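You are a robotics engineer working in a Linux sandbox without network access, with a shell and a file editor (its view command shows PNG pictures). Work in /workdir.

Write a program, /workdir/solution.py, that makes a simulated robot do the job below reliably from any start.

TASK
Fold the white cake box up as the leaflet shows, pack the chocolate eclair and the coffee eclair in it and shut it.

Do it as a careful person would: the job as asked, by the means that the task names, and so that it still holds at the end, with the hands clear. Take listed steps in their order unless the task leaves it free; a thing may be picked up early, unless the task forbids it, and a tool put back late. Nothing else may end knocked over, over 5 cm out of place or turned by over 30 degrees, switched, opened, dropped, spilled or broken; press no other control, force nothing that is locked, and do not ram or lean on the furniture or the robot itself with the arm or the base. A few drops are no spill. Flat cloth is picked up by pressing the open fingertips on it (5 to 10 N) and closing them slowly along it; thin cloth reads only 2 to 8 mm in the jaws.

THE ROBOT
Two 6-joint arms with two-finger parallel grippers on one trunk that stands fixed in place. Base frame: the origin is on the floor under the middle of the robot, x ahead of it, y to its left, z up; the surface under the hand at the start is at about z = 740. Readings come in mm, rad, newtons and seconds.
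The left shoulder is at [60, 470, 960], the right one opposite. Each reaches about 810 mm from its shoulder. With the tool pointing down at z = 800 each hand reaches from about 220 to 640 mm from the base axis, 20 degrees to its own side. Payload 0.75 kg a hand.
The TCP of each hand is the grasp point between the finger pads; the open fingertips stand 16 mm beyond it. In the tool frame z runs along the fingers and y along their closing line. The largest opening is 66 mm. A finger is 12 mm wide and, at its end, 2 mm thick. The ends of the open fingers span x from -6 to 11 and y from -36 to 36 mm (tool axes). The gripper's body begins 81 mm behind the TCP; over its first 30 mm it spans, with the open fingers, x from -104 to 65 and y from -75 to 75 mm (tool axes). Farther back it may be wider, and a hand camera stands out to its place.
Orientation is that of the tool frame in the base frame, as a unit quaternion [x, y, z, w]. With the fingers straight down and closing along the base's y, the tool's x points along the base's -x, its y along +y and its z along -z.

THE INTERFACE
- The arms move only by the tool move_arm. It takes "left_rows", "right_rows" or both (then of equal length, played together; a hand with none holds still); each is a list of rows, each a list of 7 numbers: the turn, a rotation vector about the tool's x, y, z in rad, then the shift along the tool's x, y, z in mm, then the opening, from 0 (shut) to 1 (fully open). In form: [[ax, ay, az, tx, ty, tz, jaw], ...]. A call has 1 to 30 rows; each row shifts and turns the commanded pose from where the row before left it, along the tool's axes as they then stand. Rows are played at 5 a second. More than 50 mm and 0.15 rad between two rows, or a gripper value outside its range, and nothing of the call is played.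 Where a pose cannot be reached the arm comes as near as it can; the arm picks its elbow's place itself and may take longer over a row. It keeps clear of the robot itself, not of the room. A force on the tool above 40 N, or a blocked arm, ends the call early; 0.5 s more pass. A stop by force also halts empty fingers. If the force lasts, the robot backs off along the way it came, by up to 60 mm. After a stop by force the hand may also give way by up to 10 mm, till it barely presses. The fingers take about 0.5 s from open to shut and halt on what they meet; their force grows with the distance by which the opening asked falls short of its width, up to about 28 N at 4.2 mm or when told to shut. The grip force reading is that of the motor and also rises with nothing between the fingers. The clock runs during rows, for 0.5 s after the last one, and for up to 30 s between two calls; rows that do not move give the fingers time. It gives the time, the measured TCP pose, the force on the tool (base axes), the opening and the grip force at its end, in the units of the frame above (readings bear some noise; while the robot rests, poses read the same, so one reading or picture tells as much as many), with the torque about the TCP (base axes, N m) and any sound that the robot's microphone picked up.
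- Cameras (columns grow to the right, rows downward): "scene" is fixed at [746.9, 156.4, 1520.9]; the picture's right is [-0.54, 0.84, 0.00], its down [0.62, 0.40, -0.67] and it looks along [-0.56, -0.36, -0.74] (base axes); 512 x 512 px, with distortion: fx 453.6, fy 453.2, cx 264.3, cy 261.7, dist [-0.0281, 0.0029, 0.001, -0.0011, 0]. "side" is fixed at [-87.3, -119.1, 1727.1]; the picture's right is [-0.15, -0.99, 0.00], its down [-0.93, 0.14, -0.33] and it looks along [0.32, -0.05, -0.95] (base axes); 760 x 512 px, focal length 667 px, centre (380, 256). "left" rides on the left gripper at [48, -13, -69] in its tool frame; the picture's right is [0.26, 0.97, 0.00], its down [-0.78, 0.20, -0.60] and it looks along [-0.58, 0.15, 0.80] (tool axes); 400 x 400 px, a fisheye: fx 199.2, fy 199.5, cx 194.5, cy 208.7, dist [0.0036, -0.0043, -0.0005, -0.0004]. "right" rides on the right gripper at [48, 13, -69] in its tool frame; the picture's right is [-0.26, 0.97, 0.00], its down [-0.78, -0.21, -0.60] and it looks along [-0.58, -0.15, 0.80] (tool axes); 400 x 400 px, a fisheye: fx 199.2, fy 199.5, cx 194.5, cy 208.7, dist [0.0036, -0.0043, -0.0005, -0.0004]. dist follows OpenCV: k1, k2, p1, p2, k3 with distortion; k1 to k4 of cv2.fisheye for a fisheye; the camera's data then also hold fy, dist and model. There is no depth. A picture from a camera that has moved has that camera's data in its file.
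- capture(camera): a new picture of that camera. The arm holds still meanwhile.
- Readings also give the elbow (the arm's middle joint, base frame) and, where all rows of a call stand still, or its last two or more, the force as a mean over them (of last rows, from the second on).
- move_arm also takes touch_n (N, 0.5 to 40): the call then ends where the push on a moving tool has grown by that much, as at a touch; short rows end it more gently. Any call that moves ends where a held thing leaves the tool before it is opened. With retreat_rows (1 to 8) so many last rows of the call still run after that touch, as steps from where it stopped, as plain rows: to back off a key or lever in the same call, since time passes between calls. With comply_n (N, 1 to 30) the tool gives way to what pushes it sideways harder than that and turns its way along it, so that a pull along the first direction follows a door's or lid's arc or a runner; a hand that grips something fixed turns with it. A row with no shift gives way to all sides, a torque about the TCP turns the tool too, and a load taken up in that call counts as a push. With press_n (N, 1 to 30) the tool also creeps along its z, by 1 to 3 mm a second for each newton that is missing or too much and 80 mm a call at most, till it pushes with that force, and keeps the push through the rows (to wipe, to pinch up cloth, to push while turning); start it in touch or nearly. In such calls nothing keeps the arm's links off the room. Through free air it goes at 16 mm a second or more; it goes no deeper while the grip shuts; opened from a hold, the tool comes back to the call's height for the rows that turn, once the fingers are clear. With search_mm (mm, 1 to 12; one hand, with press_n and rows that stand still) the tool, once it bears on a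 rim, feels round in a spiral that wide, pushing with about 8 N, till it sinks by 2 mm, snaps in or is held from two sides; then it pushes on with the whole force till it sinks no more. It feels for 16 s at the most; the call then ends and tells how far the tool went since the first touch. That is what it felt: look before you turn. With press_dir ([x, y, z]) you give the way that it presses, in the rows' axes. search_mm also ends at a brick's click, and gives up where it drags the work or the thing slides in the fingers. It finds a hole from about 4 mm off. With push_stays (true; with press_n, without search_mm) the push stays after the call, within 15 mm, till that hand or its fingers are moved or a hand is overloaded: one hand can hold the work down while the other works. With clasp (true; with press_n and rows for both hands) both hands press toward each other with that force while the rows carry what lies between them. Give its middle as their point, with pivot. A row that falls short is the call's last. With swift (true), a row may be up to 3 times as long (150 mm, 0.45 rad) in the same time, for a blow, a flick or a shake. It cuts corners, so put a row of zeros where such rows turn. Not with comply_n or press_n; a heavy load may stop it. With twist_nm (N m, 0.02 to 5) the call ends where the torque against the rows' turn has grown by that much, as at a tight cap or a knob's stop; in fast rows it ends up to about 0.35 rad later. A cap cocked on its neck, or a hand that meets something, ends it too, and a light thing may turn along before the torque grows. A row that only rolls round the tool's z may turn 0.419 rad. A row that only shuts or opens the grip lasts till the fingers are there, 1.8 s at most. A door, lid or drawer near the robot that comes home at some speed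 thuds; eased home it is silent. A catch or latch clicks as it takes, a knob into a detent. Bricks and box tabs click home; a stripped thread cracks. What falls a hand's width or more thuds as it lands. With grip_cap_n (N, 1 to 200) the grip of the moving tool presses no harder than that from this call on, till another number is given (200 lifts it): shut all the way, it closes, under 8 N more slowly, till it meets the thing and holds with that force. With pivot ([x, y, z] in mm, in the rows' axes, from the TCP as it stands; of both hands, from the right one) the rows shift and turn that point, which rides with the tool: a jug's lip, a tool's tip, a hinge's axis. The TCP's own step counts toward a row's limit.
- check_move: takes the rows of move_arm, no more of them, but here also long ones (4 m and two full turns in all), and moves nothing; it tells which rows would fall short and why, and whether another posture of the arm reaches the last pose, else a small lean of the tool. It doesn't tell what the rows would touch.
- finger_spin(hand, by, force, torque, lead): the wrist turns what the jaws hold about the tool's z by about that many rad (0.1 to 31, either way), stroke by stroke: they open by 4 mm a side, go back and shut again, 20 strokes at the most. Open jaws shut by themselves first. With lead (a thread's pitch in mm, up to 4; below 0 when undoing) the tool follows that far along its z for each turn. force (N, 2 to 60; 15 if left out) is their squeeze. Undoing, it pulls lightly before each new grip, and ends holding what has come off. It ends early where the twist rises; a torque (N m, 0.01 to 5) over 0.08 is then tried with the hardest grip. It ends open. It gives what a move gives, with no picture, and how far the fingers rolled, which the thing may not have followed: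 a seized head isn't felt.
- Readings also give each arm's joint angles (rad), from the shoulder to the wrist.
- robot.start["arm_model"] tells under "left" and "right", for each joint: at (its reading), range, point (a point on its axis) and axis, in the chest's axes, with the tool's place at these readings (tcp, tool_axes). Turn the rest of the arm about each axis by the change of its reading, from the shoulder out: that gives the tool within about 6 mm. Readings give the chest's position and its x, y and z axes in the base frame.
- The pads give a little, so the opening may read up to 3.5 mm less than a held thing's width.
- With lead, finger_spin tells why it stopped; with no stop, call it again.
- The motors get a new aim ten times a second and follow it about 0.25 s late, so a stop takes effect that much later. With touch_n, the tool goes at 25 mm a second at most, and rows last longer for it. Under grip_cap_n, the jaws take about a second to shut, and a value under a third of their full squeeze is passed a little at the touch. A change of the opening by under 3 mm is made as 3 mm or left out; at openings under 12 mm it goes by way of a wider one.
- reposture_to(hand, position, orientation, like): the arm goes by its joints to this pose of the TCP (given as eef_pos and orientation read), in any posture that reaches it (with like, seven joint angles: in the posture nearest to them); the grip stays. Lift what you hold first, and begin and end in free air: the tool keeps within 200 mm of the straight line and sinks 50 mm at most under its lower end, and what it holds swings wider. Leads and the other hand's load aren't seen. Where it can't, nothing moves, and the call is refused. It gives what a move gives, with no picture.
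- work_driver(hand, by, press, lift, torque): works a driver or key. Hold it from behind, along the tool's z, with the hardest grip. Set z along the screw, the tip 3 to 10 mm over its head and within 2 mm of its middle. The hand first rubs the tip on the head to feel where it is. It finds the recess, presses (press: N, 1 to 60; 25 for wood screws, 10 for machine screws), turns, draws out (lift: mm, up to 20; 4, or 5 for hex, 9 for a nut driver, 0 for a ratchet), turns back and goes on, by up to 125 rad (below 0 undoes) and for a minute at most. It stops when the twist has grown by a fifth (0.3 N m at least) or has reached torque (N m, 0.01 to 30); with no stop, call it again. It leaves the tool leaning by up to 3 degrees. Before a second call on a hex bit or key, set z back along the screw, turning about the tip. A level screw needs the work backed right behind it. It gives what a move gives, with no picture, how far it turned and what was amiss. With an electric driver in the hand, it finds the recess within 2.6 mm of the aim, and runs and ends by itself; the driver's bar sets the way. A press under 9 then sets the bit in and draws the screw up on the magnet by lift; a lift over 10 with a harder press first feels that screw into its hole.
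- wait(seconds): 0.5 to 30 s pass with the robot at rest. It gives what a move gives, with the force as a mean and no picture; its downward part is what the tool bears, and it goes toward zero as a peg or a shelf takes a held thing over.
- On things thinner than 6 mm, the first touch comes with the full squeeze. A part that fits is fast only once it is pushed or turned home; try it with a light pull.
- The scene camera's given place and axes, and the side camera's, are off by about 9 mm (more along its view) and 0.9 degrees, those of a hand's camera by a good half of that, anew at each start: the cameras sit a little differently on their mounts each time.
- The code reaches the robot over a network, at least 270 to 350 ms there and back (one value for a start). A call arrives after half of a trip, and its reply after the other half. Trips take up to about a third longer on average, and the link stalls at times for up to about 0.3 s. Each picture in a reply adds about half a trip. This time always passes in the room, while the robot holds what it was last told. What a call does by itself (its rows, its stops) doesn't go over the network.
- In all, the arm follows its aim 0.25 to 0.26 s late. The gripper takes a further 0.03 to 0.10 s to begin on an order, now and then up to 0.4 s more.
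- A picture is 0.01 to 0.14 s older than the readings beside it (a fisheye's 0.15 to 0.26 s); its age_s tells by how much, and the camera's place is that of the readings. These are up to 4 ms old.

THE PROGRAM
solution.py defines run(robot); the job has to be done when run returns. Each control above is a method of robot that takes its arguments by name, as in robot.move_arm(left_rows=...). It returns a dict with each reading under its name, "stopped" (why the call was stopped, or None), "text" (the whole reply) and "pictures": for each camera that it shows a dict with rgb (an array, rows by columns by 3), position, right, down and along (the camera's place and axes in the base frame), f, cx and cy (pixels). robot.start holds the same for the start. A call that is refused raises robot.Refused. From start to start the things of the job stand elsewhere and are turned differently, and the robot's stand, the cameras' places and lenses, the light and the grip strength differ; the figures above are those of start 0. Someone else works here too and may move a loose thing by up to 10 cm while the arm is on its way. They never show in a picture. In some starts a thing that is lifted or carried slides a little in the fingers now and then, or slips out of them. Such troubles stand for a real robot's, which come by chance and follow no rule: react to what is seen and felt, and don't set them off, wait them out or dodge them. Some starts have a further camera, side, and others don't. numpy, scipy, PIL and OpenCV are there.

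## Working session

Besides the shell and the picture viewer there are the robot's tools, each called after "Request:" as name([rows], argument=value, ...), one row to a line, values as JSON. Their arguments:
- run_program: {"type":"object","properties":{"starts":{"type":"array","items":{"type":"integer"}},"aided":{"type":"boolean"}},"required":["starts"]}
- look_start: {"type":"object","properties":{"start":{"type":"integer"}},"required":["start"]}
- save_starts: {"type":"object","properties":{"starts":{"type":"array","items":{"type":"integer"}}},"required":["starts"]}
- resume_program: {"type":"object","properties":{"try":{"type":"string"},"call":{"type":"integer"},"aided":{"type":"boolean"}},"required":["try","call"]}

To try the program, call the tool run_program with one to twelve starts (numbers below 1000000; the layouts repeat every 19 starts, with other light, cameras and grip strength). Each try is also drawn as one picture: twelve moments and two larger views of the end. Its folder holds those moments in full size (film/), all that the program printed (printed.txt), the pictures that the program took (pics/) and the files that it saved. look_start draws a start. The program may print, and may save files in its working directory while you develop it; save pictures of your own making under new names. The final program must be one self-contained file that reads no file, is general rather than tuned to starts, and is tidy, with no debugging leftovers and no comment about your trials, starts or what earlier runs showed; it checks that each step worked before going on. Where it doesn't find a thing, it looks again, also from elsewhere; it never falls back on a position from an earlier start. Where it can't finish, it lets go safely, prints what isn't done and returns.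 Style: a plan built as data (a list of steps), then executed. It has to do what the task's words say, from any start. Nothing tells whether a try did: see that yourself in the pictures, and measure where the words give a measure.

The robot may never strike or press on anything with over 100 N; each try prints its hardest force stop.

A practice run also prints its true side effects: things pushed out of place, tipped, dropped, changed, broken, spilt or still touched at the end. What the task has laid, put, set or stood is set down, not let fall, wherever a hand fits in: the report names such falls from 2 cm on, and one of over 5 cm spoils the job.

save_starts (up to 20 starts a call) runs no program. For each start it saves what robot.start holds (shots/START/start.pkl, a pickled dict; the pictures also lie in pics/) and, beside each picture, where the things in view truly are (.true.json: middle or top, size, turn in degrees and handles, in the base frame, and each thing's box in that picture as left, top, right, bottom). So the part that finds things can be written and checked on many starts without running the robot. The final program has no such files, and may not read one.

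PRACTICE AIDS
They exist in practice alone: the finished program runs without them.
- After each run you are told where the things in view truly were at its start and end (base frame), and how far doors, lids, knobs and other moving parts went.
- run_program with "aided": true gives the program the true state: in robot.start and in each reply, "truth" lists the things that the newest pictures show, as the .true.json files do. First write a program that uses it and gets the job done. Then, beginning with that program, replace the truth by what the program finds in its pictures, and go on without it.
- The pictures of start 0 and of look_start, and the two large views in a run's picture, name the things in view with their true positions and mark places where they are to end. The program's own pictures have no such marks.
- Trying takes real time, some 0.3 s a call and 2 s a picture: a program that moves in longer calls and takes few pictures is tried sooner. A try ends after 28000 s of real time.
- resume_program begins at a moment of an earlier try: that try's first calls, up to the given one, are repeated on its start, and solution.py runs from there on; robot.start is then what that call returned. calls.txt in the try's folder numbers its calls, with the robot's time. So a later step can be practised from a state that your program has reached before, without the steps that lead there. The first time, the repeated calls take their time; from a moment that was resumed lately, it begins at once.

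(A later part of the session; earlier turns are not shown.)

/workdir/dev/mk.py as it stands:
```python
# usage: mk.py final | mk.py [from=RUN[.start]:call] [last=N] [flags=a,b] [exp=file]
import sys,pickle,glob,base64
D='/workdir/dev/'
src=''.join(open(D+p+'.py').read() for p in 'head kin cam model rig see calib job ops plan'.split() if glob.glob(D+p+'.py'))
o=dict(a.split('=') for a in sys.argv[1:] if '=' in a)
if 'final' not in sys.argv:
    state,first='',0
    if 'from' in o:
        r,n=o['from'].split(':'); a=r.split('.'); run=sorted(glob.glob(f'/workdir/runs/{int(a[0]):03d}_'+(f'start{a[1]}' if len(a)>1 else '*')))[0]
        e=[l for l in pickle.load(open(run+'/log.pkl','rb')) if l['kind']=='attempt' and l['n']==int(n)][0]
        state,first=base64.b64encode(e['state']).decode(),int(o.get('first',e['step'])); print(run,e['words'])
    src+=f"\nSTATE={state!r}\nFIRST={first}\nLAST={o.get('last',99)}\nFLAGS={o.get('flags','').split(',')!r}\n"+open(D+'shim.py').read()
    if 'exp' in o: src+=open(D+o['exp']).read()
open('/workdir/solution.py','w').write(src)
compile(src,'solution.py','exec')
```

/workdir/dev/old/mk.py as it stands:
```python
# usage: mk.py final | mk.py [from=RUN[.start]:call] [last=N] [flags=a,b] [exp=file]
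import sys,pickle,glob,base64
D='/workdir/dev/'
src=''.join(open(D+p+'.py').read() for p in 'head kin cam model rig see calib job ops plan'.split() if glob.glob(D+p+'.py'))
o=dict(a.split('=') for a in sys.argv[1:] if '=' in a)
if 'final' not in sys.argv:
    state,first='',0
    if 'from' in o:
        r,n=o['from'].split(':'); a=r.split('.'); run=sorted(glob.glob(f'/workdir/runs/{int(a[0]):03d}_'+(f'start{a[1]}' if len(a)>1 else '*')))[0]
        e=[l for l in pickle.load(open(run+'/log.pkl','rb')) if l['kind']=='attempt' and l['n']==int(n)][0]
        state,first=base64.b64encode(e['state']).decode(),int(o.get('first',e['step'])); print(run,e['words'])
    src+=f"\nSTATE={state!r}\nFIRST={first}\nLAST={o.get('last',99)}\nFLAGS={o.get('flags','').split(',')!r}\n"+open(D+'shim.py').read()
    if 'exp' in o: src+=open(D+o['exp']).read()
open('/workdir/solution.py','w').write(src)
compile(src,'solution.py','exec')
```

```bash
cd /workdir/dev; python mk.py flags=halfside; cat st.py lg.py
```

```text
# st.py RUN [lo hi]: one line per start and step: the outcome of each attempt
exec(open('/workdir/dev/lg.py').read().split("if __name__")[0])
KEY={1:['far side'],2:['near side'],3:['far back ear'],4:['near back ear'],5:['far front ear'],6:['near front ear'],7:['top'],8:['front','top'],9:['front','top'],10:['far wing'],11:['near wing'],12:['flap'],13:['far back ear','near back ear'],14:['back','lid'],15:['back','lid'],18:['back','lid','flap']}
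lo,hi=map(int,sys.argv[2:4]) if len(sys.argv)>2 else (0,99)
for d in sorted(glob.glob(f'/workdir/runs/{int(sys.argv[1]):03d}_*'),key=lambda d:int(re.search(r'start(\d+)',d).group(1))):
    L=pickle.load(open(d+'/log.pkl','rb')); out='';last=-1;stops=0
    for e in L:
        if e['kind']=='attempt':
            stops=0
            if e['step']!=last and lo<=e['step']<=hi: out+=f" |{e['step']}@{e['n']}:"
            last=e['step']
        if e['kind']=='move' and e['r'].get('stopped'): stops+=1
        if e['kind'] in('acted','blocked') and lo<=last<=hi:
            t=tang(e) or (e['box']['angles'] if e['box'] else {})
            out+=' '+('/'.join(f'{t.get(k,0):.0f}' for k in KEY[last]) if last in KEY else 'ok' if e.get('done') else 'no')+('s'*min(stops,3))+(f"({e['why'][:22]})" if 'why' in e else '')
    print(d.split('start')[1],f"{L[-1]['t']:.0f}s",out)
# lg.py RUN[.start] [a b]  : attempts, or all calls from a to b ;  lg.py RUN all -> one line per start
exec(open('/workdir/dev/util.py').read())
AB={'far side':'fs','near side':'ns','far front ear':'ffe','near front ear':'nfe','far back ear':'fbe','near back ear':'nbe','far wing':'fw','near wing':'nw','front':'fr','top':'top','inner':'in','back':'bk','lid':'lid','flap':'fl'}
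I=lambda v:','.join(f'{x:.0f}' for x in v)
def tang(e):
    t={n:e['truth'][n]['now'] for n in AB if n in e['truth'] and 'now' in e['truth'][n]}; i=t.pop('inner',0)
    if 'top' in t: t['top']+=i
    return t
def tb(e): return tplace(e['truth']['box']) if 'box' in e['truth'] else None
def diffs(e,lim=4):
    t=tang(e); return ' '.join(f"{AB[n]}:{e['box']['angles'][n]:.0f}/{t[n]:.0f}" for n in t if abs(e['box']['angles'][n]-t[n])>lim)
def attempts(L,lo=0,hi=99):
    said={};dB=None;line='';worst=0;step=0
    for e in L:
        if e['kind']=='attempt':
            step=e['step'];line=f"[{e['n']}] {e['t']:.0f}s {e['step']}.{e['attempt']} {e['words'][:26]}";worst=0;stops=0
        if e['kind']=='move' and e['r'].get('stopped') and line: stops+=1
        if e['kind']=='observe' and e['ok'] and tb(e) is not None:
            if dB is None: dB=on_table(e['box']['place'])@inv(on_table(tb(e)))
            d=e['box']['place']-place_of(dB@on_table(tb(e))); worst=max(worst,np.hypot(d[0],d[1])+abs(d[2])*1.5)
        if e['kind'] in('blocked','acted'):
            t=tang(e) or (e['box']['angles'] if e['box'] else {}); ch=' '.join(f'{AB[n]}={v:.0f}' for n,v in t.items() if abs(v-said.get(n,0))>=2); said.update({n:v for n,v in t.items() if abs(v-said.get(n,0))>=2})
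            if lo<=step<=hi: print(line,'|',ch,'|',I(e['box']['place']) if e['box'] else '',f'e{worst:.0f}' if worst>3 else '',f's{stops}' if stops else '',diffs(e) if e['box'] else '', e.get('why','')[:70] or ('OK' if e['done'] else ''))
        if e['kind']=='refused' and lo<=step<=hi: print('   refused',e['n'],e['why'][:150])
def calls(L,a,b):
    said={};dB=np.eye(4);first=True;last=None
    st=[e for e in L if e['kind']=='attempt']
    if st and 'dB' in pickle.loads(st[-1]['state'])['mark']: dB=pickle.loads(st[-1]['state'])['mark']['dB']; first=False
    for e in L:
        if e['kind']=='observe' and e['ok'] and first and tb(e) is not None: dB=on_table(e['box']['place'])@inv(on_table(tb(e))); first=False
        t=tang(e); ch=' '.join(f'{AB[n]}={v:.0f}' for n,v in t.items() if abs(v-said.get(n,0))>=1.5); said.update({n:v for n,v in t.items() if abs(v-said.get(n,0))>=1.5})
        if not a<=e['n']<=b: last=e if e['kind']=='move' else last; continue
        if e['kind']=='move':
            B=dB@on_table(tb(e)) if tb(e) is not None else on_table(e['box']['place']); out=''
            for h in HANDS:
                A=Arm(h);A.__dict__.update(e['arms'][h])
                if A.aim[2,3]<TABLE+200 and (last is None or np.abs(last['arms'][h]['q']-A.q).max()>0.003 or abs(last['arms'][h]['width']-A.width)>.5):
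                    out+=f" {h[0]} {I((inv(B)@A.tip())[:3,3])} e{I(B[:3,:3].T@(A.tip()-A.aim)[:3,3])} w{A.width:.0f} F{I(B[:3,:3].T@e['r'][h+'_wrist_force'])}"
            fn=[s for s in e['stack'] if s.split(':')[0] not in('call','play','go','move','trace','bear','wait','travel','rise','follow','<listcomp>')][0]
            P=place_of(B); mv=I(P) if last is None or tb(e) is None or np.abs(tb(e)-tb(last)).max()>=1 else ''
            tl=e['truth'].get('box',{}).get('tilt')
            print(f"{e['n']} {fn}{out} {ch} {mv}",f't{tl}' if tl else '',('STOP '+e['r']['stopped'][10:60]) if e['r'].get('stopped') else '',*re.findall('heard:.*|out of reach',e['r'].get('text','')))
            last=e
        elif e['kind']=='observe': print(f"{e['n']} OBS",e['hands'],e.get('agree'),'' if e['ok'] else 'FAILED',I(e['box']['place']-place_of(dB@on_table(tb(e)))) if tb(e) is not None else I(e['box']['place']),diffs(e,3))
        elif e['kind']!='pic': print(e['n'],e['kind'],e.get('words',''),e.get('why',''))
if __name__=='__main__':
    a=sys.argv
    if len(a)>2 and a[2]=='all':
        for d in sorted(glob.glob(f'/workdir/runs/{int(a[1]):03d}_*')):
            print('==',d[-12:]); attempts(pickle.load(open(d+'/log.pkl','rb')),*map(int,a[3:]))
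    elif len(a)>2 and a[2]=='s': attempts(load(a[1]),*map(int,a[3:]))
    elif len(a)>2: calls(load(a[1]),int(a[2]),int(a[3]))
    else: attempts(load(a[1]))
```

Request:
run_program(starts=[120,121,122,123,124,125,126,127,128,129,130,131], aided=true)

```text
start 120: the program ran to its end; ended at 2273 s after 1051 calls; force stops 4, the hardest at 49 N; side effects: none; picture: runs/077_start120/film.png
truly, at the start (base frame, mm): white cake box middle [345.0, -47.0, 741.0], turned 164.0 degrees; chocolate eclair middle [354.0, 220.0, 756.0], turned 67.0 degrees; white cake box inside top [345.0, -49.0, 743.0], turned 164.0 degrees; coffee eclair middle [384.0, 290.0, 756.0], turned 67.0 degrees; small baking tray middle [369.0, 255.0, 745.0], turned 67.0 degrees; white cake box inner wall middle [393.0, 113.0, 741.0], turned to 0.0 degrees (shut 90.0, open 0.0); white cake box back wall middle [314.0, -154.0, 741.0], turned to -0.0 degrees (shut 90.0, open 0.0); white cake box wall top middle [385.0, 86.0, 741.0], turned to -0.0 degrees (shut 90.0, open 0.0); white cake box left side middle [447.0, -77.0, 741.0], turned to -0.0 degrees (shut 90.0, open 0.0); white cake box right front ear middle [276.0, 91.0, 741.0], turned to -0.0 degrees (shut 90.0, open 0.0); white cake box right side middle [244.0, -17.0, 741.0], turned to -0.0 degrees (shut 90.0, open 0.0); white cake box left back ear middle [416.0, -183.0, 741.0], turned to 0.0 degrees (shut 90.0, open 0.0); white cake box front wall middle [377.0, 60.0, 741.0], turned to -0.0 degrees (shut 90.0, open 0.0); white cake box right back ear middle [212.0, -123.0, 741.0], turned to 0.0 degrees (shut 90.0, open 0.0); white cake box left front ear middle [479.0, 31.0, 741.0], turned to -0.0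 degrees (shut 90.0, open 0.0); white cake box lid middle [284.0, -255.0, 741.0], turned to 0.0 degrees (shut 90.0, open 0.0)
truly, at the end (base frame, mm): white cake box middle [355.0, -87.0, 741.0], turned -175.0 degrees; chocolate eclair middle [388.0, -91.0, 755.0], turned -176.0 degrees; white cake box inside top [356.0, -89.0, 743.0], turned -175.0 degrees; coffee eclair middle [326.0, -94.0, 755.0], turned -176.0 degrees; small baking tray middle [369.0, 255.0, 745.0], turned 67.0 degrees; white cake box right back ear middle [308.0, -175.0, 766.0], turned to 90.3 degrees (shut 90.0, open 0.0); white cake box back wall middle [363.0, -174.0, 766.0], turned to 87.9 degrees (shut 90.0, open 0.0); white cake box left back ear middle [417.0, -165.0, 766.0], turned to 90.4 degrees (shut 90.0, open 0.0); white cake box lid middle [356.0, -94.0, 789.0], turned to 93.1 degrees (shut 90.0, open 0.0); white cake box right lid wing middle [279.0, -98.0, 770.0], turned to 91.3 degrees (shut 90.0, open 0.0); white cake box right side middle [274.0, -94.0, 766.0], turned to 89.3 degrees (shut 90.0, open 0.0)
truly, parts that move: white cake box inner wall turns from 90 (shut) to 0 (open) degrees: 0 at the start, -1.4 to 121.9 on the way, 88.9 at the end; white cake box back wall turns from 90 (shut) to 0 (open) degrees: -0 at the start, -1 to 90.7 on the way, 87.9 at the end; white cake box wall top turns from 90 (shut) to 0 (open) degrees: -0 at the start, -0 to 93.7 on the way, 90.3 at the end; white cake box left side turns from 90 (shut) to 0 (open) degrees: -0 at the start, -0 to 138.6 on the way, 89.4 at the end; white cake box right front ear turns from 90 (shut) to 0 (open) degrees: -0 at the start, -3.1 to 119.5 on the way, 89.6 at the end; white cake box right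 side turns from 90 (shut) to 0 (open) degrees: -0 at the start, -0 to 136 on the way, 89.3 at the end; white cake box left back ear turns from 90 (shut) to 0 (open) degrees: 0 at the start, -5.9 to 158.5 on the way, 90.4 at the end; white cake box front wall turns from 90 (shut) to 0 (open) degrees: -0 at the start, -0.3 to 95.6 on the way, 89.4 at the end
The box is folded, packed and shut.

start 121: the program ran to its end; ended at 2054 s after 963 calls; force stops 3, the hardest at 50 N; side effects: none; picture: runs/077_start121/film.png
truly, at the start (base frame, mm): white cake box middle [360.0, -211.0, 741.0], turned 177.0 degrees; chocolate eclair middle [443.0, 222.0, 756.0], turned -145.0 degrees; white cake box inside top [360.0, -212.0, 743.0], turned 177.0 degrees; coffee eclair middle [381.0, 179.0, 756.0], turned -145.0 degrees; small baking tray middle [412.0, 201.0, 745.0], turned -145.0 degrees; white cake box front wall middle [367.0, -99.0, 741.0], turned to -0.0 degrees (shut 90.0, open 0.0); white cake box right front ear middle [261.0, -92.0, 741.0], turned to -0.0 degrees (shut 90.0, open 0.0); white cake box wall top middle [369.0, -72.0, 741.0], turned to -0.0 degrees (shut 90.0, open 0.0); white cake box right side middle [254.0, -204.0, 741.0], turned to 0.0 degrees (shut 90.0, open 0.0); white cake box inner wall middle [370.0, -44.0, 741.0], turned to 0.0 degrees (shut 90.0, open 0.0); white cake box left front ear middle [473.0, -105.0, 741.0], turned to -0.0 degrees (shut 90.0, open 0.0); white cake box left side middle [466.0, -217.0, 741.0], turned to 0.0 degrees (shut 90.0, open 0.0); white cake box back wall middle [354.0, -322.0, 741.0], turned to -0.0 degrees (shut 90.0, open 0.0); white cake box right back ear middle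 [248.0, -315.0, 741.0], turned to 0.0 degrees (shut 90.0, open 0.0); cake box leaflet middle [609.0, -202.0, 873.0], turned -100.0 degrees; white cake box left back ear middle [460.0, -327.0, 741.0], turned to 0.0 degrees (shut 90.0, open 0.0)
truly, at the end (base frame, mm): white cake box inside top [343.0, -81.0, 743.0], turned -172.0 degrees; white cake box back wall middle [354.0, -166.0, 766.0], turned to 87.9 degrees (shut 90.0, open 0.0); small baking tray middle [410.0, 201.0, 745.0], turned -145.0 degrees
truly, parts that move: white cake box front wall turns from 90 (shut) to 0 (open) degrees: -0 at the start, -0.9 to 95.8 on the way, 89.5 at the end; white cake box right front ear turns from 90 (shut) to 0 (open) degrees: -0 at the start, -12.8 to 117.6 on the way, 89.6 at the end; white cake box wall top turns from 90 (shut) to 0 (open) degrees: -0 at the start, -0 to 85 on the way, 83.2 at the end; white cake box right side turns from 90 (shut) to 0 (open) degrees: 0 at the start, 0 to 140.7 on the way, 89.2 at the end; white cake box inner wall turns from 90 (shut) to 0 (open) degrees: 0 at the start, -0.2 to 125.2 on the way, 95.9 at the end; white cake box left front ear turns from 90 (shut) to 0 (open) degrees: -0 at the start, -11.5 to 135.2 on the way, 89.6 at the end; white cake box left side turns from 90 (shut) to 0 (open) degrees: 0 at the start, 0 to 141.7 on the way, 89.2 at the end; white cake box back wall turns from 90 (shut) to 0 (open) degrees: -0 at the start, -1 to 90.7 on the way, 87.9 at the end
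The box is folded, packed and shut.

start 122: the program ran to its end; ended at 2077 s after 916 calls; force stops 2, the hardest at 40 N; side effects: none; picture: runs/077_start122/film.png
truly, at the start (base frame, mm): white cake box middle [379.0, -308.0, 741.0], turned -173.0 degrees; chocolate eclair middle [426.0, 165.0, 756.0], turned -113.0 degrees; white cake box inside top [380.0, -310.0, 743.0], turned -173.0 degrees; coffee eclair middle [397.0, 95.0, 756.0], turned -113.0 degrees; white cake box back wall middle [393.0, -419.0, 741.0], turned to -0.0 degrees (shut 90.0, open 0.0); white cake box inner wall middle [360.0, -143.0, 741.0], turned to 0.0 degrees (shut 90.0, open 0.0); white cake box left back ear middle [498.0, -406.0, 741.0], turned to 0.0 degrees (shut 90.0, open 0.0); cake box leaflet middle [620.0, -350.0, 873.0], turned -89.0 degrees; white cake box left side middle [485.0, -296.0, 741.0], turned to 0.0 degrees (shut 90.0, open 0.0); white cake box wall top middle [363.0, -170.0, 741.0], turned to -0.0 degrees (shut 90.0, open 0.0); white cake box right back ear middle [287.0, -431.0, 741.0], turned to 0.0 degrees (shut 90.0, open 0.0); small baking tray middle [411.0, 130.0, 745.0], turned -113.0 degrees; white cake box right side middle [274.0, -321.0, 741.0], turned to 0.0 degrees (shut 90.0, open 0.0); white cake box lid middle [405.0, -524.0, 741.0], turned to 0.0 degrees (shut 90.0, open 0.0); white cake box right front ear middle [261.0, -209.0, 741.0], turned to -0.0 degrees (shut 90.0, open 0.0); white cake box front wall middle [366.0, -198.0, 741.0], turned to -0.0 degrees (shut 90.0, open 0.0)
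truly, at the end (base frame, mm): white cake box middle [345.0, -281.0, 741.0], turned -170.0 degrees; chocolate eclair middle [316.0, -111.0, 752.0], turned 7.0 degrees; white cake box inside top [346.0, -282.0, 743.0], turned -170.0 degrees; coffee eclair middle [320.0, 3.0, 752.0], turned -173.0 degrees; white cake box lid flap middle [388.0, -523.0, 897.0], turned to 60.5 degrees (shut 90.0, open 0.0); white cake box right lid wing middle [302.0, -468.0, 842.0], turned to 95.9 degrees (shut 90.0, open 0.0); white cake box lid middle [377.0, -465.0, 825.0], turned to -1.0 degrees (shut 90.0, open 0.0); white cake box left lid wing middle [452.0, -442.0, 842.0], turned to 87.5 degrees (shut 90.0, open 0.0); white cake box right back ear middle [298.0, -375.0, 773.0], turned to 85.6 degrees (shut 90.0, open 0.0); white cake box back wall middle [363.0, -384.0, 757.0], turned to 40.4 degrees (shut 90.0, open 0.0); white cake box left back ear middle [417.0, -354.0, 769.0], turned to 86.7 degrees (shut 90.0, open 0.0); white cake box right side middle [258.0, -296.0, 765.0], turned to 72.3 degrees (shut 90.0, open 0.0); white cake box left side middle [429.0, -266.0, 766.0], turned to 82.2 degrees (shut 90.0, open 0.0); white cake box right front ear middle [268.0, -201.0, 773.0], turned to 73.9 degrees (shut 90.0, open 0.0); white cake box inner wall middle [327.0, -172.0, 807.0], turned to 63.6 degrees (shut 90.0, open 0.0); white cake box wall top middle [325.0, -163.0, 783.0], turned to 2.3 degrees (shut 90.0, open 0.0)
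truly, parts that move: white cake box back wall turns from 90 (shut) to 0 (open) degrees: -0 at the start, -0.7 to 96.9 on the way, 40.4 at the end; white cake box inner wall turns from 90 (shut) to 0 (open) degrees: 0 at the start, -0.5 to 107.8 on the way, 63.6 at the end; white cake box left back ear turns from 90 (shut) to 0 (open) degrees: 0 at the start, -9.5 to 147.6 on the way, 86.7 at the end; white cake box left side turns from 90 (shut) to 0 (open) degrees: 0 at the start, 0 to 139.1 on the way, 82.2 at the end; white cake box wall top turns from 90 (shut) to 0 (open) degrees: -0 at the start, -0.2 to 13.7 on the way, 2.3 at the end; white cake box right back ear turns from 90 (shut) to 0 (open) degrees: 0 at the start, -9.3 to 145.7 on the way, 85.6 at the end; white cake box right side turns from 90 (shut) to 0 (open) degrees: 0 at the start, 0 to 139.1 on the way, 72.3 at the end; white cake box lid turns from 90 (shut) to 0 (open) degrees: 0 at the start, -1 to 15 on the way, -1 at the end
roll the inner wall into its slots: stopped in row 6 (left hand): the force on the tool passed its limit at 40 N (the readings are from after the stop); the commanded pose is now the measured one
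pack the first eclair: the box does not look as expected
pack the first eclair: the box does not look as expected
pack the first eclair: the box does not look as expected
pack the first eclair: the box does not look as expected
pack the first eclair: the box does not look as expected
Not done: pack the first eclair; pack the second eclair; shut the lid

start 123: the program ran to its end; ended at 2246 s after 1009 calls; force stops 0; side effects: none; picture: runs/077_start123/film.png
truly, at the start (base frame, mm): white cake box middle [343.0, -146.0, 741.0], turned 169.0 degrees; chocolate eclair middle [377.0, 201.0, 756.0], turned -128.0 degrees; white cake box inside top [343.0, -148.0, 743.0], turned 169.0 degrees; coffee eclair middle [331.0, 141.0, 756.0], turned -128.0 degrees; white cake box right side middle [239.0, -126.0, 741.0], turned to 0.0 degrees (shut 90.0, open 0.0); white cake box right front ear middle [260.0, -16.0, 741.0], turned to -0.0 degrees (shut 90.0, open 0.0); small baking tray middle [354.0, 171.0, 745.0], turned -128.0 degrees; white cake box inner wall middle [374.0, 18.0, 741.0], turned to 0.0 degrees (shut 90.0, open 0.0); white cake box front wall middle [364.0, -37.0, 741.0], turned to -0.0 degrees (shut 90.0, open 0.0); white cake box right back ear middle [219.0, -235.0, 741.0], turned to 0.0 degrees (shut 90.0, open 0.0); white cake box wall top middle [369.0, -9.0, 741.0], turned to -0.0 degrees (shut 90.0, open 0.0); white cake box back wall middle [323.0, -255.0, 741.0], turned to -0.0 degrees (shut 90.0, open 0.0); white cake box left side middle [448.0, -166.0, 741.0], turned to 0.0 degrees (shut 90.0, open 0.0); white cake box left front ear middle [468.0, -55.0, 741.0], turned to -0.0 degrees (shut 90.0, open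 0.0); white cake box left back ear middle [427.0, -274.0, 741.0], turned to 0.0 degrees (shut 90.0, open 0.0); white cake box right lid wing middle [208.0, -345.0, 741.0], turned to 0.0 degrees (shut 90.0, open 0.0)
truly, at the end (base frame, mm): white cake box middle [335.0, -96.0, 741.0], turned -167.0 degrees; chocolate eclair middle [364.0, -96.0, 755.0], turned 11.0 degrees; white cake box inside top [336.0, -98.0, 743.0], turned -167.0 degrees; coffee eclair middle [304.0, -109.0, 755.0], turned 13.0 degrees; white cake box right back ear middle [301.0, -189.0, 766.0], turned to 89.5 degrees (shut 90.0, open 0.0); white cake box back wall middle [355.0, -181.0, 766.0], turned to 87.9 degrees (shut 90.0, open 0.0); white cake box left back ear middle [407.0, -165.0, 766.0], turned to 89.9 degrees (shut 90.0, open 0.0); small baking tray middle [350.0, 160.0, 745.0], turned -129.0 degrees; white cake box right lid wing middle [264.0, -116.0, 771.0], turned to 98.4 degrees (shut 90.0, open 0.0); white cake box lid middle [337.0, -103.0, 790.0], turned to 92.2 degrees (shut 90.0, open 0.0); white cake box right side middle [256.0, -114.0, 766.0], turned to 89.2 degrees (shut 90.0, open 0.0)
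truly, parts that move: white cake box right side turns from 90 (shut) to 0 (open) degrees: 0 at the start, 0 to 139.6 on the way, 89.2 at the end; white cake box right front ear turns from 90 (shut) to 0 (open) degrees: -0 at the start, -10.5 to 115.2 on the way, 89.6 at the end; white cake box inner wall turns from 90 (shut) to 0 (open) degrees: 0 at the start, -1.4 to 108.4 on the way, 90.2 at the end; white cake box front wall turns from 90 (shut) to 0 (open) degrees: -0 at the start, -0.2 to 92.2 on the way, 89.4 at the end; white cake box right back ear turns from 90 (shut) to 0 (open) degrees: 0 at the start, -10.5 to 159.2 on the way, 89.5 at the end; white cake box wall top turns from 90 (shut) to 0 (open) degrees: -0 at the start, -0.1 to 90 on the way, 89 at the end; white cake box back wall turns from 90 (shut) to 0 (open) degrees: -0 at the start, -1 to 90.7 on the way, 87.9 at the end; white cake box left side turns from 90 (shut) to 0 (open) degrees: 0 at the start, 0 to 141.7 on the way, 89.2 at the end
pack the second eclair: the jaws hold no eclair
The box is folded, packed and shut.

start 124: the program ran to its end; ended at 2241 s after 1009 calls; force stops 0; side effects: none; picture: runs/077_start124/film.png
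truly, at the start (base frame, mm): white cake box middle [360.0, -146.0, 741.0], turned 166.0 degrees; chocolate eclair middle [402.0, 209.0, 756.0], turned 62.0 degrees; white cake box inside top [359.0, -148.0, 743.0], turned 166.0 degrees; coffee eclair middle [437.0, 277.0, 756.0], turned 62.0 degrees; white cake box front wall middle [387.0, -38.0, 741.0], turned to -0.0 degrees (shut 90.0, open 0.0); white cake box wall top middle [394.0, -11.0, 741.0], turned to -0.0 degrees (shut 90.0, open 0.0); white cake box right side middle [257.0, -120.0, 741.0], turned to 0.0 degrees (shut 90.0, open 0.0); white cake box right front ear middle [285.0, -11.0, 741.0], turned to -0.0 degrees (shut 90.0, open 0.0); white cake box inner wall middle [401.0, 16.0, 741.0], turned to 0.0 degrees (shut 90.0, open 0.0); white cake box left side middle [462.0, -172.0, 741.0], turned to -0.0 degrees (shut 90.0, open 0.0); white cake box left front ear middle [490.0, -63.0, 741.0], turned to -0.0 degrees (shut 90.0, open 0.0); white cake box back wall middle [332.0, -254.0, 741.0], turned to -0.0 degrees (shut 90.0, open 0.0); small baking tray middle [420.0, 243.0, 745.0], turned 62.0 degrees; white cake box right back ear middle [229.0, -227.0, 741.0], turned to 0.0 degrees (shut 90.0, open 0.0); white cake box left back ear middle [435.0, -279.0, 741.0], turned to 0.0 degrees (shut 90.0, open 0.0); white cake box lid middle [306.0, -356.0, 741.0], turned to -0.0 degrees (shut 90.0, open 0.0)
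truly, at the end (base frame, mm): white cake box middle [347.0, -91.0, 741.0], turned -170.0 degrees; chocolate eclair middle [318.0, -99.0, 755.0], turned -170.0 degrees; white cake box inside top [347.0, -92.0, 743.0], turned -170.0 degrees; coffee eclair middle [376.0, -87.0, 755.0], turned -170.0 degrees; small baking tray middle [420.0, 243.0, 745.0], turned 62.0 degrees; white cake box right back ear middle [308.0, -182.0, 766.0], turned to 89.4 degrees (shut 90.0, open 0.0); white cake box back wall middle [363.0, -177.0, 766.0], turned to 87.5 degrees (shut 90.0, open 0.0); white cake box left back ear middle [415.0, -163.0, 766.0], turned to 89.4 degrees (shut 90.0, open 0.0); white cake box right lid wing middle [273.0, -108.0, 771.0], turned to 93.8 degrees (shut 90.0, open 0.0); white cake box lid middle [348.0, -98.0, 790.0], turned to 93.1 degrees (shut 90.0, open 0.0); white cake box right side middle [267.0, -105.0, 766.0], turned to 89.5 degrees (shut 90.0, open 0.0)
truly, parts that move: white cake box front wall turns from 90 (shut) to 0 (open) degrees: -0 at the start, -0.2 to 90.5 on the way, 89.4 at the end; white cake box wall top turns from 90 (shut) to 0 (open) degrees: -0 at the start, -0.1 to 101.3 on the way, 92.7 at the end; white cake box right side turns from 90 (shut) to 0 (open) degrees: 0 at the start, 0 to 139.4 on the way, 89.5 at the end; white cake box right front ear turns from 90 (shut) to 0 (open) degrees: -0 at the start, -10.1 to 113.6 on the way, 89.6 at the end; white cake box inner wall turns from 90 (shut) to 0 (open) degrees: 0 at the start, -1.1 to 109.1 on the way, 86.5 at the end; white cake box left side turns from 90 (shut) to 0 (open) degrees: -0 at the start, -0 to 138.6 on the way, 89.5 at the end; white cake box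 left front ear turns from 90 (shut) to 0 (open) degrees: -0 at the start, -8.4 to 132.5 on the way, 89.6 at the end; white cake box back wall turns from 90 (shut) to 0 (open) degrees: -0 at the start, -1.1 to 90.7 on the way, 87.5 at the end
The box is folded, packed and shut.

start 125: the program ran to its end; ended at 2198 s after 982 calls; force stops 0; side effects: none; picture: runs/077_start125/film.png
truly, at the start (base frame, mm): white cake box middle [358.0, -158.0, 741.0], turned 164.0 degrees; chocolate eclair middle [452.0, 274.0, 756.0], turned -147.0 degrees; white cake box inside top [357.0, -160.0, 743.0], turned 164.0 degrees; coffee eclair middle [389.0, 233.0, 756.0], turned -147.0 degrees; small baking tray middle [420.0, 253.0, 745.0], turned -147.0 degrees; white cake box inner wall middle [404.0, 2.0, 741.0], turned to 0.0 degrees (shut 90.0, open 0.0); white cake box right side middle [256.0, -129.0, 741.0], turned to 0.0 degrees (shut 90.0, open 0.0); white cake box wall top middle [396.0, -25.0, 741.0], turned to -0.0 degrees (shut 90.0, open 0.0); white cake box right front ear middle [287.0, -21.0, 741.0], turned to -0.0 degrees (shut 90.0, open 0.0); white cake box right back ear middle [225.0, -236.0, 741.0], turned to 0.0 degrees (shut 90.0, open 0.0); white cake box front wall middle [389.0, -51.0, 741.0], turned to -0.0 degrees (shut 90.0, open 0.0); white cake box back wall middle [327.0, -265.0, 741.0], turned to -0.0 degrees (shut 90.0, open 0.0); white cake box left side middle [460.0, -188.0, 741.0], turned to -0.0 degrees (shut 90.0, open 0.0); white cake box left front ear middle [491.0, -80.0, 741.0], turned to -0.0 degrees (shut 90.0, open 0.0); white cake box right lid wing middle [205.0, -344.0, 741.0], turned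 to 0.0 degrees (shut 90.0, open 0.0); white cake box left back ear middle [429.0, -294.0, 741.0], turned to 0.0 degrees (shut 90.0, open 0.0)
truly, at the end (base frame, mm): white cake box middle [337.0, -90.0, 741.0], turned -172.0 degrees; chocolate eclair middle [306.0, -101.0, 755.0], turned 7.0 degrees; white cake box inside top [337.0, -92.0, 743.0], turned -172.0 degrees; coffee eclair middle [369.0, -95.0, 755.0], turned 8.0 degrees; small baking tray middle [420.0, 253.0, 745.0], turned -147.0 degrees; white cake box right back ear middle [294.0, -180.0, 766.0], turned to 89.4 degrees (shut 90.0, open 0.0); white cake box back wall middle [349.0, -177.0, 766.0], turned to 87.5 degrees (shut 90.0, open 0.0); white cake box left back ear middle [402.0, -166.0, 766.0], turned to 89.5 degrees (shut 90.0, open 0.0); white cake box lid middle [338.0, -97.0, 788.0], turned to 94.0 degrees (shut 90.0, open 0.0); white cake box right lid wing middle [263.0, -104.0, 769.0], turned to 95.5 degrees (shut 90.0, open 0.0); white cake box right side middle [256.0, -101.0, 766.0], turned to 89.5 degrees (shut 90.0, open 0.0)
truly, parts that move: white cake box inner wall turns from 90 (shut) to 0 (open) degrees: 0 at the start, -1.2 to 103.2 on the way, 86.3 at the end; white cake box right side turns from 90 (shut) to 0 (open) degrees: 0 at the start, 0 to 138.4 on the way, 89.5 at the end; white cake box wall top turns from 90 (shut) to 0 (open) degrees: -0 at the start, -0 to 100.6 on the way, 92.9 at the end; white cake box right front ear turns from 90 (shut) to 0 (open) degrees: -0 at the start, -8 to 113.4 on the way, 89.6 at the end; white cake box right back ear turns from 90 (shut) to 0 (open) degrees: 0 at the start, -8 to 156.4 on the way, 89.4 at the end; white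 cake box front wall turns from 90 (shut) to 0 (open) degrees: -0 at the start, -0.3 to 91.2 on the way, 89.4 at the end; white cake box back wall turns from 90 (shut) to 0 (open) degrees: -0 at the start, -0.8 to 90.7 on the way, 87.5 at the end; white cake box left side turns from 90 (shut) to 0 (open) degrees: -0 at the start, -0 to 137.4 on the way, 89.5 at the end
The box is folded, packed and shut.

start 126: the program ran to its end; ended at 2427 s after 1195 calls; force stops 8, the hardest at 51 N; side effects: none; picture: runs/077_start126/film.png
truly, at the start (base frame, mm): white cake box middle [284.0, -47.0, 741.0], turned -173.0 degrees; chocolate eclair middle [364.0, 324.0, 756.0], turned -164.0 degrees; white cake box inside top [284.0, -49.0, 743.0], turned -173.0 degrees; coffee eclair middle [291.0, 302.0, 756.0], turned -164.0 degrees; small baking tray middle [328.0, 313.0, 745.0], turned -164.0 degrees; white cake box right side middle [178.0, -59.0, 741.0], turned to -0.0 degrees (shut 90.0, open 0.0); white cake box left side middle [389.0, -35.0, 741.0], turned to -0.0 degrees (shut 90.0, open 0.0); white cake box front wall middle [271.0, 63.0, 741.0], turned to -0.0 degrees (shut 90.0, open 0.0); white cake box back wall middle [297.0, -158.0, 741.0], turned to -0.0 degrees (shut 90.0, open 0.0); white cake box wall top middle [267.0, 91.0, 741.0], turned to -0.0 degrees (shut 90.0, open 0.0); white cake box right back ear middle [191.0, -169.0, 741.0], turned to 0.0 degrees (shut 90.0, open 0.0); white cake box right front ear middle [165.0, 52.0, 741.0], turned to -0.0 degrees (shut 90.0, open 0.0); white cake box left back ear middle [402.0, -145.0, 741.0], turned to 0.0 degrees (shut 90.0, open 0.0); white cake box left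 front ear middle [376.0, 77.0, 741.0], turned to -0.0 degrees (shut 90.0, open 0.0); white cake box inner wall middle [264.0, 118.0, 741.0], turned to 0.0 degrees (shut 90.0, open 0.0); cake box leaflet middle [578.0, -92.0, 873.0], turned -85.0 degrees
truly, at the end (base frame, mm): white cake box middle [337.0, -97.0, 741.0], turned -169.0 degrees; chocolate eclair middle [364.0, 324.0, 756.0], turned -164.0 degrees; white cake box inside top [337.0, -98.0, 743.0], turned -169.0 degrees; coffee eclair middle [307.0, -107.0, 755.0], turned 11.0 degrees; white cake box lid flap middle [376.0, -307.0, 923.0], turned to 59.8 degrees (shut 90.0, open 0.0); white cake box right lid wing middle [292.0, -267.0, 853.0], turned to 93.6 degrees (shut 90.0, open 0.0); white cake box lid middle [368.0, -266.0, 839.0], turned to 10.6 degrees (shut 90.0, open 0.0); small baking tray middle [328.0, 313.0, 745.0], turned -164.0 degrees; white cake box left lid wing middle [441.0, -239.0, 853.0], turned to 90.9 degrees (shut 90.0, open 0.0); white cake box right back ear middle [298.0, -187.0, 766.0], turned to 92.7 degrees (shut 90.0, open 0.0); white cake box back wall middle [356.0, -200.0, 758.0], turned to 42.2 degrees (shut 90.0, open 0.0); white cake box left back ear middle [405.0, -167.0, 766.0], turned to 93.1 degrees (shut 90.0, open 0.0); white cake box right side middle [256.0, -112.0, 766.0], turned to 88.9 degrees (shut 90.0, open 0.0)
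truly, parts that move: white cake box right side turns from 90 (shut) to 0 (open) degrees: -0 at the start, -0 to 139.3 on the way, 88.9 at the end; white cake box left side turns from 90 (shut) to 0 (open) degrees: -0 at the start, -0 to 137.9 on the way, 88.9 at the end; white cake box front wall turns from 90 (shut) to 0 (open) degrees: -0 at the start, -0.2 to 92.5 on the way, 89.4 at the end; white cake box back wall turns from 90 (shut) to 0 (open) degrees: -0 at the start, -0.9 to 90.7 on the way, 42.2 at the end; white cake box wall top turns from 90 (shut) to 0 (open) degrees: -0 at the start, -0.1 to 86.6 on the way, 84.6 at the end; white cake box right back ear turns from 90 (shut) to 0 (open) degrees: 0 at the start, -9.9 to 156.8 on the way, 92.7 at the end; white cake box right front ear turns from 90 (shut) to 0 (open) degrees: -0 at the start, -9.9 to 114.2 on the way, 89.6 at the end; white cake box left back ear turns from 90 (shut) to 0 (open) degrees: 0 at the start, -7 to 157.5 on the way, 93.1 at the end
roll the inner wall into its slots: stopped in row 2 (left hand): the held thing left the tool; the commanded pose is now the measured one
roll the inner wall into its slots: stopped in row 3 (left hand): the held thing left the tool; the commanded pose is now the measured one
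pack the second eclair: the eclair is no longer where it was seen
pack the second eclair: the eclair is no longer where it was seen
pack the second eclair: the eclair is no longer where it was seen
pack the second eclair: the eclair is no longer where it was seen
pack the second eclair: the eclair is no longer where it was seen
Not done: pack the second eclair; shut the lid

start 127: the program ran to its end; ended at 2257 s after 1031 calls; force stops 2, the hardest at 40 N; side effects: none; picture: runs/077_start127/film.png
truly, at the start (base frame, mm): white cake box middle [326.0, -93.0, 741.0], turned 166.0 degrees; chocolate eclair middle [421.0, 221.0, 756.0], turned -158.0 degrees; white cake box inside top [326.0, -95.0, 743.0], turned 166.0 degrees; coffee eclair middle [351.0, 193.0, 756.0], turned -158.0 degrees; white cake box left side middle [429.0, -119.0, 741.0], turned to 0.0 degrees (shut 90.0, open 0.0); white cake box front wall middle [353.0, 15.0, 741.0], turned to -0.0 degrees (shut 90.0, open 0.0); white cake box right side middle [223.0, -67.0, 741.0], turned to 0.0 degrees (shut 90.0, open 0.0); white cake box back wall middle [299.0, -201.0, 741.0], turned to -0.0 degrees (shut 90.0, open 0.0); white cake box wall top middle [360.0, 42.0, 741.0], turned to -0.0 degrees (shut 90.0, open 0.0); white cake box left front ear middle [456.0, -10.0, 741.0], turned to -0.0 degrees (shut 90.0, open 0.0); white cake box left back ear middle [402.0, -226.0, 741.0], turned to 0.0 degrees (shut 90.0, open 0.0); white cake box right front ear middle [251.0, 42.0, 741.0], turned to -0.0 degrees (shut 90.0, open 0.0); white cake box inner wall middle [367.0, 69.0, 741.0], turned to 0.0 degrees (shut 90.0, open 0.0); white cake box right back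 ear middle [197.0, -175.0, 741.0], turned to 0.0 degrees (shut 90.0, open 0.0); white cake box lid middle [274.0, -304.0, 741.0], turned to 0.0 degrees (shut 90.0, open 0.0); cake box leaflet middle [626.0, -170.0, 873.0], turned -97.0 degrees
truly, at the end (base frame, mm): white cake box middle [341.0, -81.0, 741.0], turned -172.0 degrees; chocolate eclair middle [371.0, -82.0, 755.0], turned -171.0 degrees; white cake box inside top [342.0, -82.0, 743.0], turned -172.0 degrees; coffee eclair middle [313.0, -90.0, 755.0], turned -171.0 degrees; white cake box right back ear middle [299.0, -171.0, 766.0], turned to 89.6 degrees (shut 90.0, open 0.0); small baking tray middle [386.0, 207.0, 745.0], turned -158.0 degrees; white cake box back wall middle [354.0, -167.0, 766.0], turned to 87.4 degrees (shut 90.0, open 0.0); white cake box left back ear middle [407.0, -155.0, 766.0], turned to 89.6 degrees (shut 90.0, open 0.0); white cake box lid middle [342.0, -88.0, 794.0], turned to 90.4 degrees (shut 90.0, open 0.0); white cake box right lid wing middle [267.0, -94.0, 775.0], turned to 94.4 degrees (shut 90.0, open 0.0)
truly, parts that move: white cake box left side turns from 90 (shut) to 0 (open) degrees: 0 at the start, 0 to 136.4 on the way, 89 at the end; white cake box front wall turns from 90 (shut) to 0 (open) degrees: -0 at the start, -0.3 to 92.1 on the way, 89.4 at the end; white cake box right side turns from 90 (shut) to 0 (open) degrees: 0 at the start, 0 to 137.5 on the way, 89 at the end; white cake box back wall turns from 90 (shut) to 0 (open) degrees: -0 at the start, -0.9 to 90.6 on the way, 87.4 at the end; white cake box wall top turns from 90 (shut) to 0 (open) degrees: -0 at the start, -0.1 to 86.1 on the way, 83.8 at the end; white cake box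 left front ear turns from 90 (shut) to 0 (open) degrees: -0 at the start, -3.9 to 132.8 on the way, 89.6 at the end; white cake box left back ear turns from 90 (shut) to 0 (open) degrees: 0 at the start, -3.9 to 157.4 on the way, 89.6 at the end; white cake box right front ear turns from 90 (shut) to 0 (open) degrees: -0 at the start, -6 to 118.7 on the way, 89.6 at the end
lift the inner wall's edge: out of the right hand's reach
lift the inner wall's edge: out of the right hand's reach
lift the inner wall's edge: out of the right hand's reach
lift the inner wall's edge: out of the right hand's reach
lift the inner wall's edge: out of the right hand's reach
lift the inner wall's edge: out of the right hand's reach
lift the inner wall's edge: out of the right hand's reach
The box is folded, packed and shut.

start 128: the program ran to its end; ended at 2086 s after 969 calls; force stops 8, the hardest at 41 N; side effects: none; picture: runs/077_start128/film.png
truly, at the start (base frame, mm): white cake box middle [400.0, -194.0, 741.0], turned 175.0 degrees; chocolate eclair middle [348.0, 199.0, 756.0], turned 77.0 degrees; white cake box inside top [400.0, -195.0, 743.0], turned 175.0 degrees; coffee eclair middle [365.0, 273.0, 756.0], turned 77.0 degrees; white cake box right side middle [295.0, -185.0, 741.0], turned to 0.0 degrees (shut 90.0, open 0.0); white cake box right front ear middle [304.0, -73.0, 741.0], turned to -0.0 degrees (shut 90.0, open 0.0); white cake box front wall middle [409.0, -83.0, 741.0], turned to -0.0 degrees (shut 90.0, open 0.0); white cake box wall top middle [412.0, -55.0, 741.0], turned to -0.0 degrees (shut 90.0, open 0.0); small baking tray middle [356.0, 236.0, 745.0], turned 77.0 degrees; white cake box inner wall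 middle [414.0, -28.0, 741.0], turned to 0.0 degrees (shut 90.0, open 0.0); white cake box right back ear middle [286.0, -295.0, 741.0], turned to 0.0 degrees (shut 90.0, open 0.0); white cake box back wall middle [391.0, -305.0, 741.0], turned to -0.0 degrees (shut 90.0, open 0.0); white cake box left side middle [506.0, -202.0, 741.0], turned to 0.0 degrees (shut 90.0, open 0.0); white cake box left front ear middle [515.0, -90.0, 741.0], turned to -0.0 degrees (shut 90.0, open 0.0); white cake box left back ear middle [497.0, -313.0, 741.0], turned to 0.0 degrees (shut 90.0, open 0.0); cake box leaflet middle [646.0, -208.0, 873.0], turned -92.0 degrees
truly, at the end (base frame, mm): white cake box middle [342.0, -92.0, 741.0], turned -170.0 degrees; chocolate eclair middle [313.0, -103.0, 755.0], turned -169.0 degrees; white cake box inside top [342.0, -94.0, 743.0], turned -170.0 degrees; coffee eclair middle [373.0, -93.0, 755.0], turned -170.0 degrees; small baking tray middle [356.0, 236.0, 745.0], turned 77.0 degrees; white cake box right back ear middle [303.0, -183.0, 766.0], turned to 90.1 degrees (shut 90.0, open 0.0); white cake box back wall middle [358.0, -178.0, 766.0], turned to 87.9 degrees (shut 90.0, open 0.0); white cake box left back ear middle [410.0, -164.0, 766.0], turned to 90.4 degrees (shut 90.0, open 0.0); white cake box right lid wing middle [269.0, -108.0, 773.0], turned to 97.2 degrees (shut 90.0, open 0.0); white cake box lid middle [343.0, -99.0, 792.0], turned to 91.1 degrees (shut 90.0, open 0.0); white cake box right side middle [262.0, -107.0, 766.0], turned to 89.1 degrees (shut 90.0, open 0.0)
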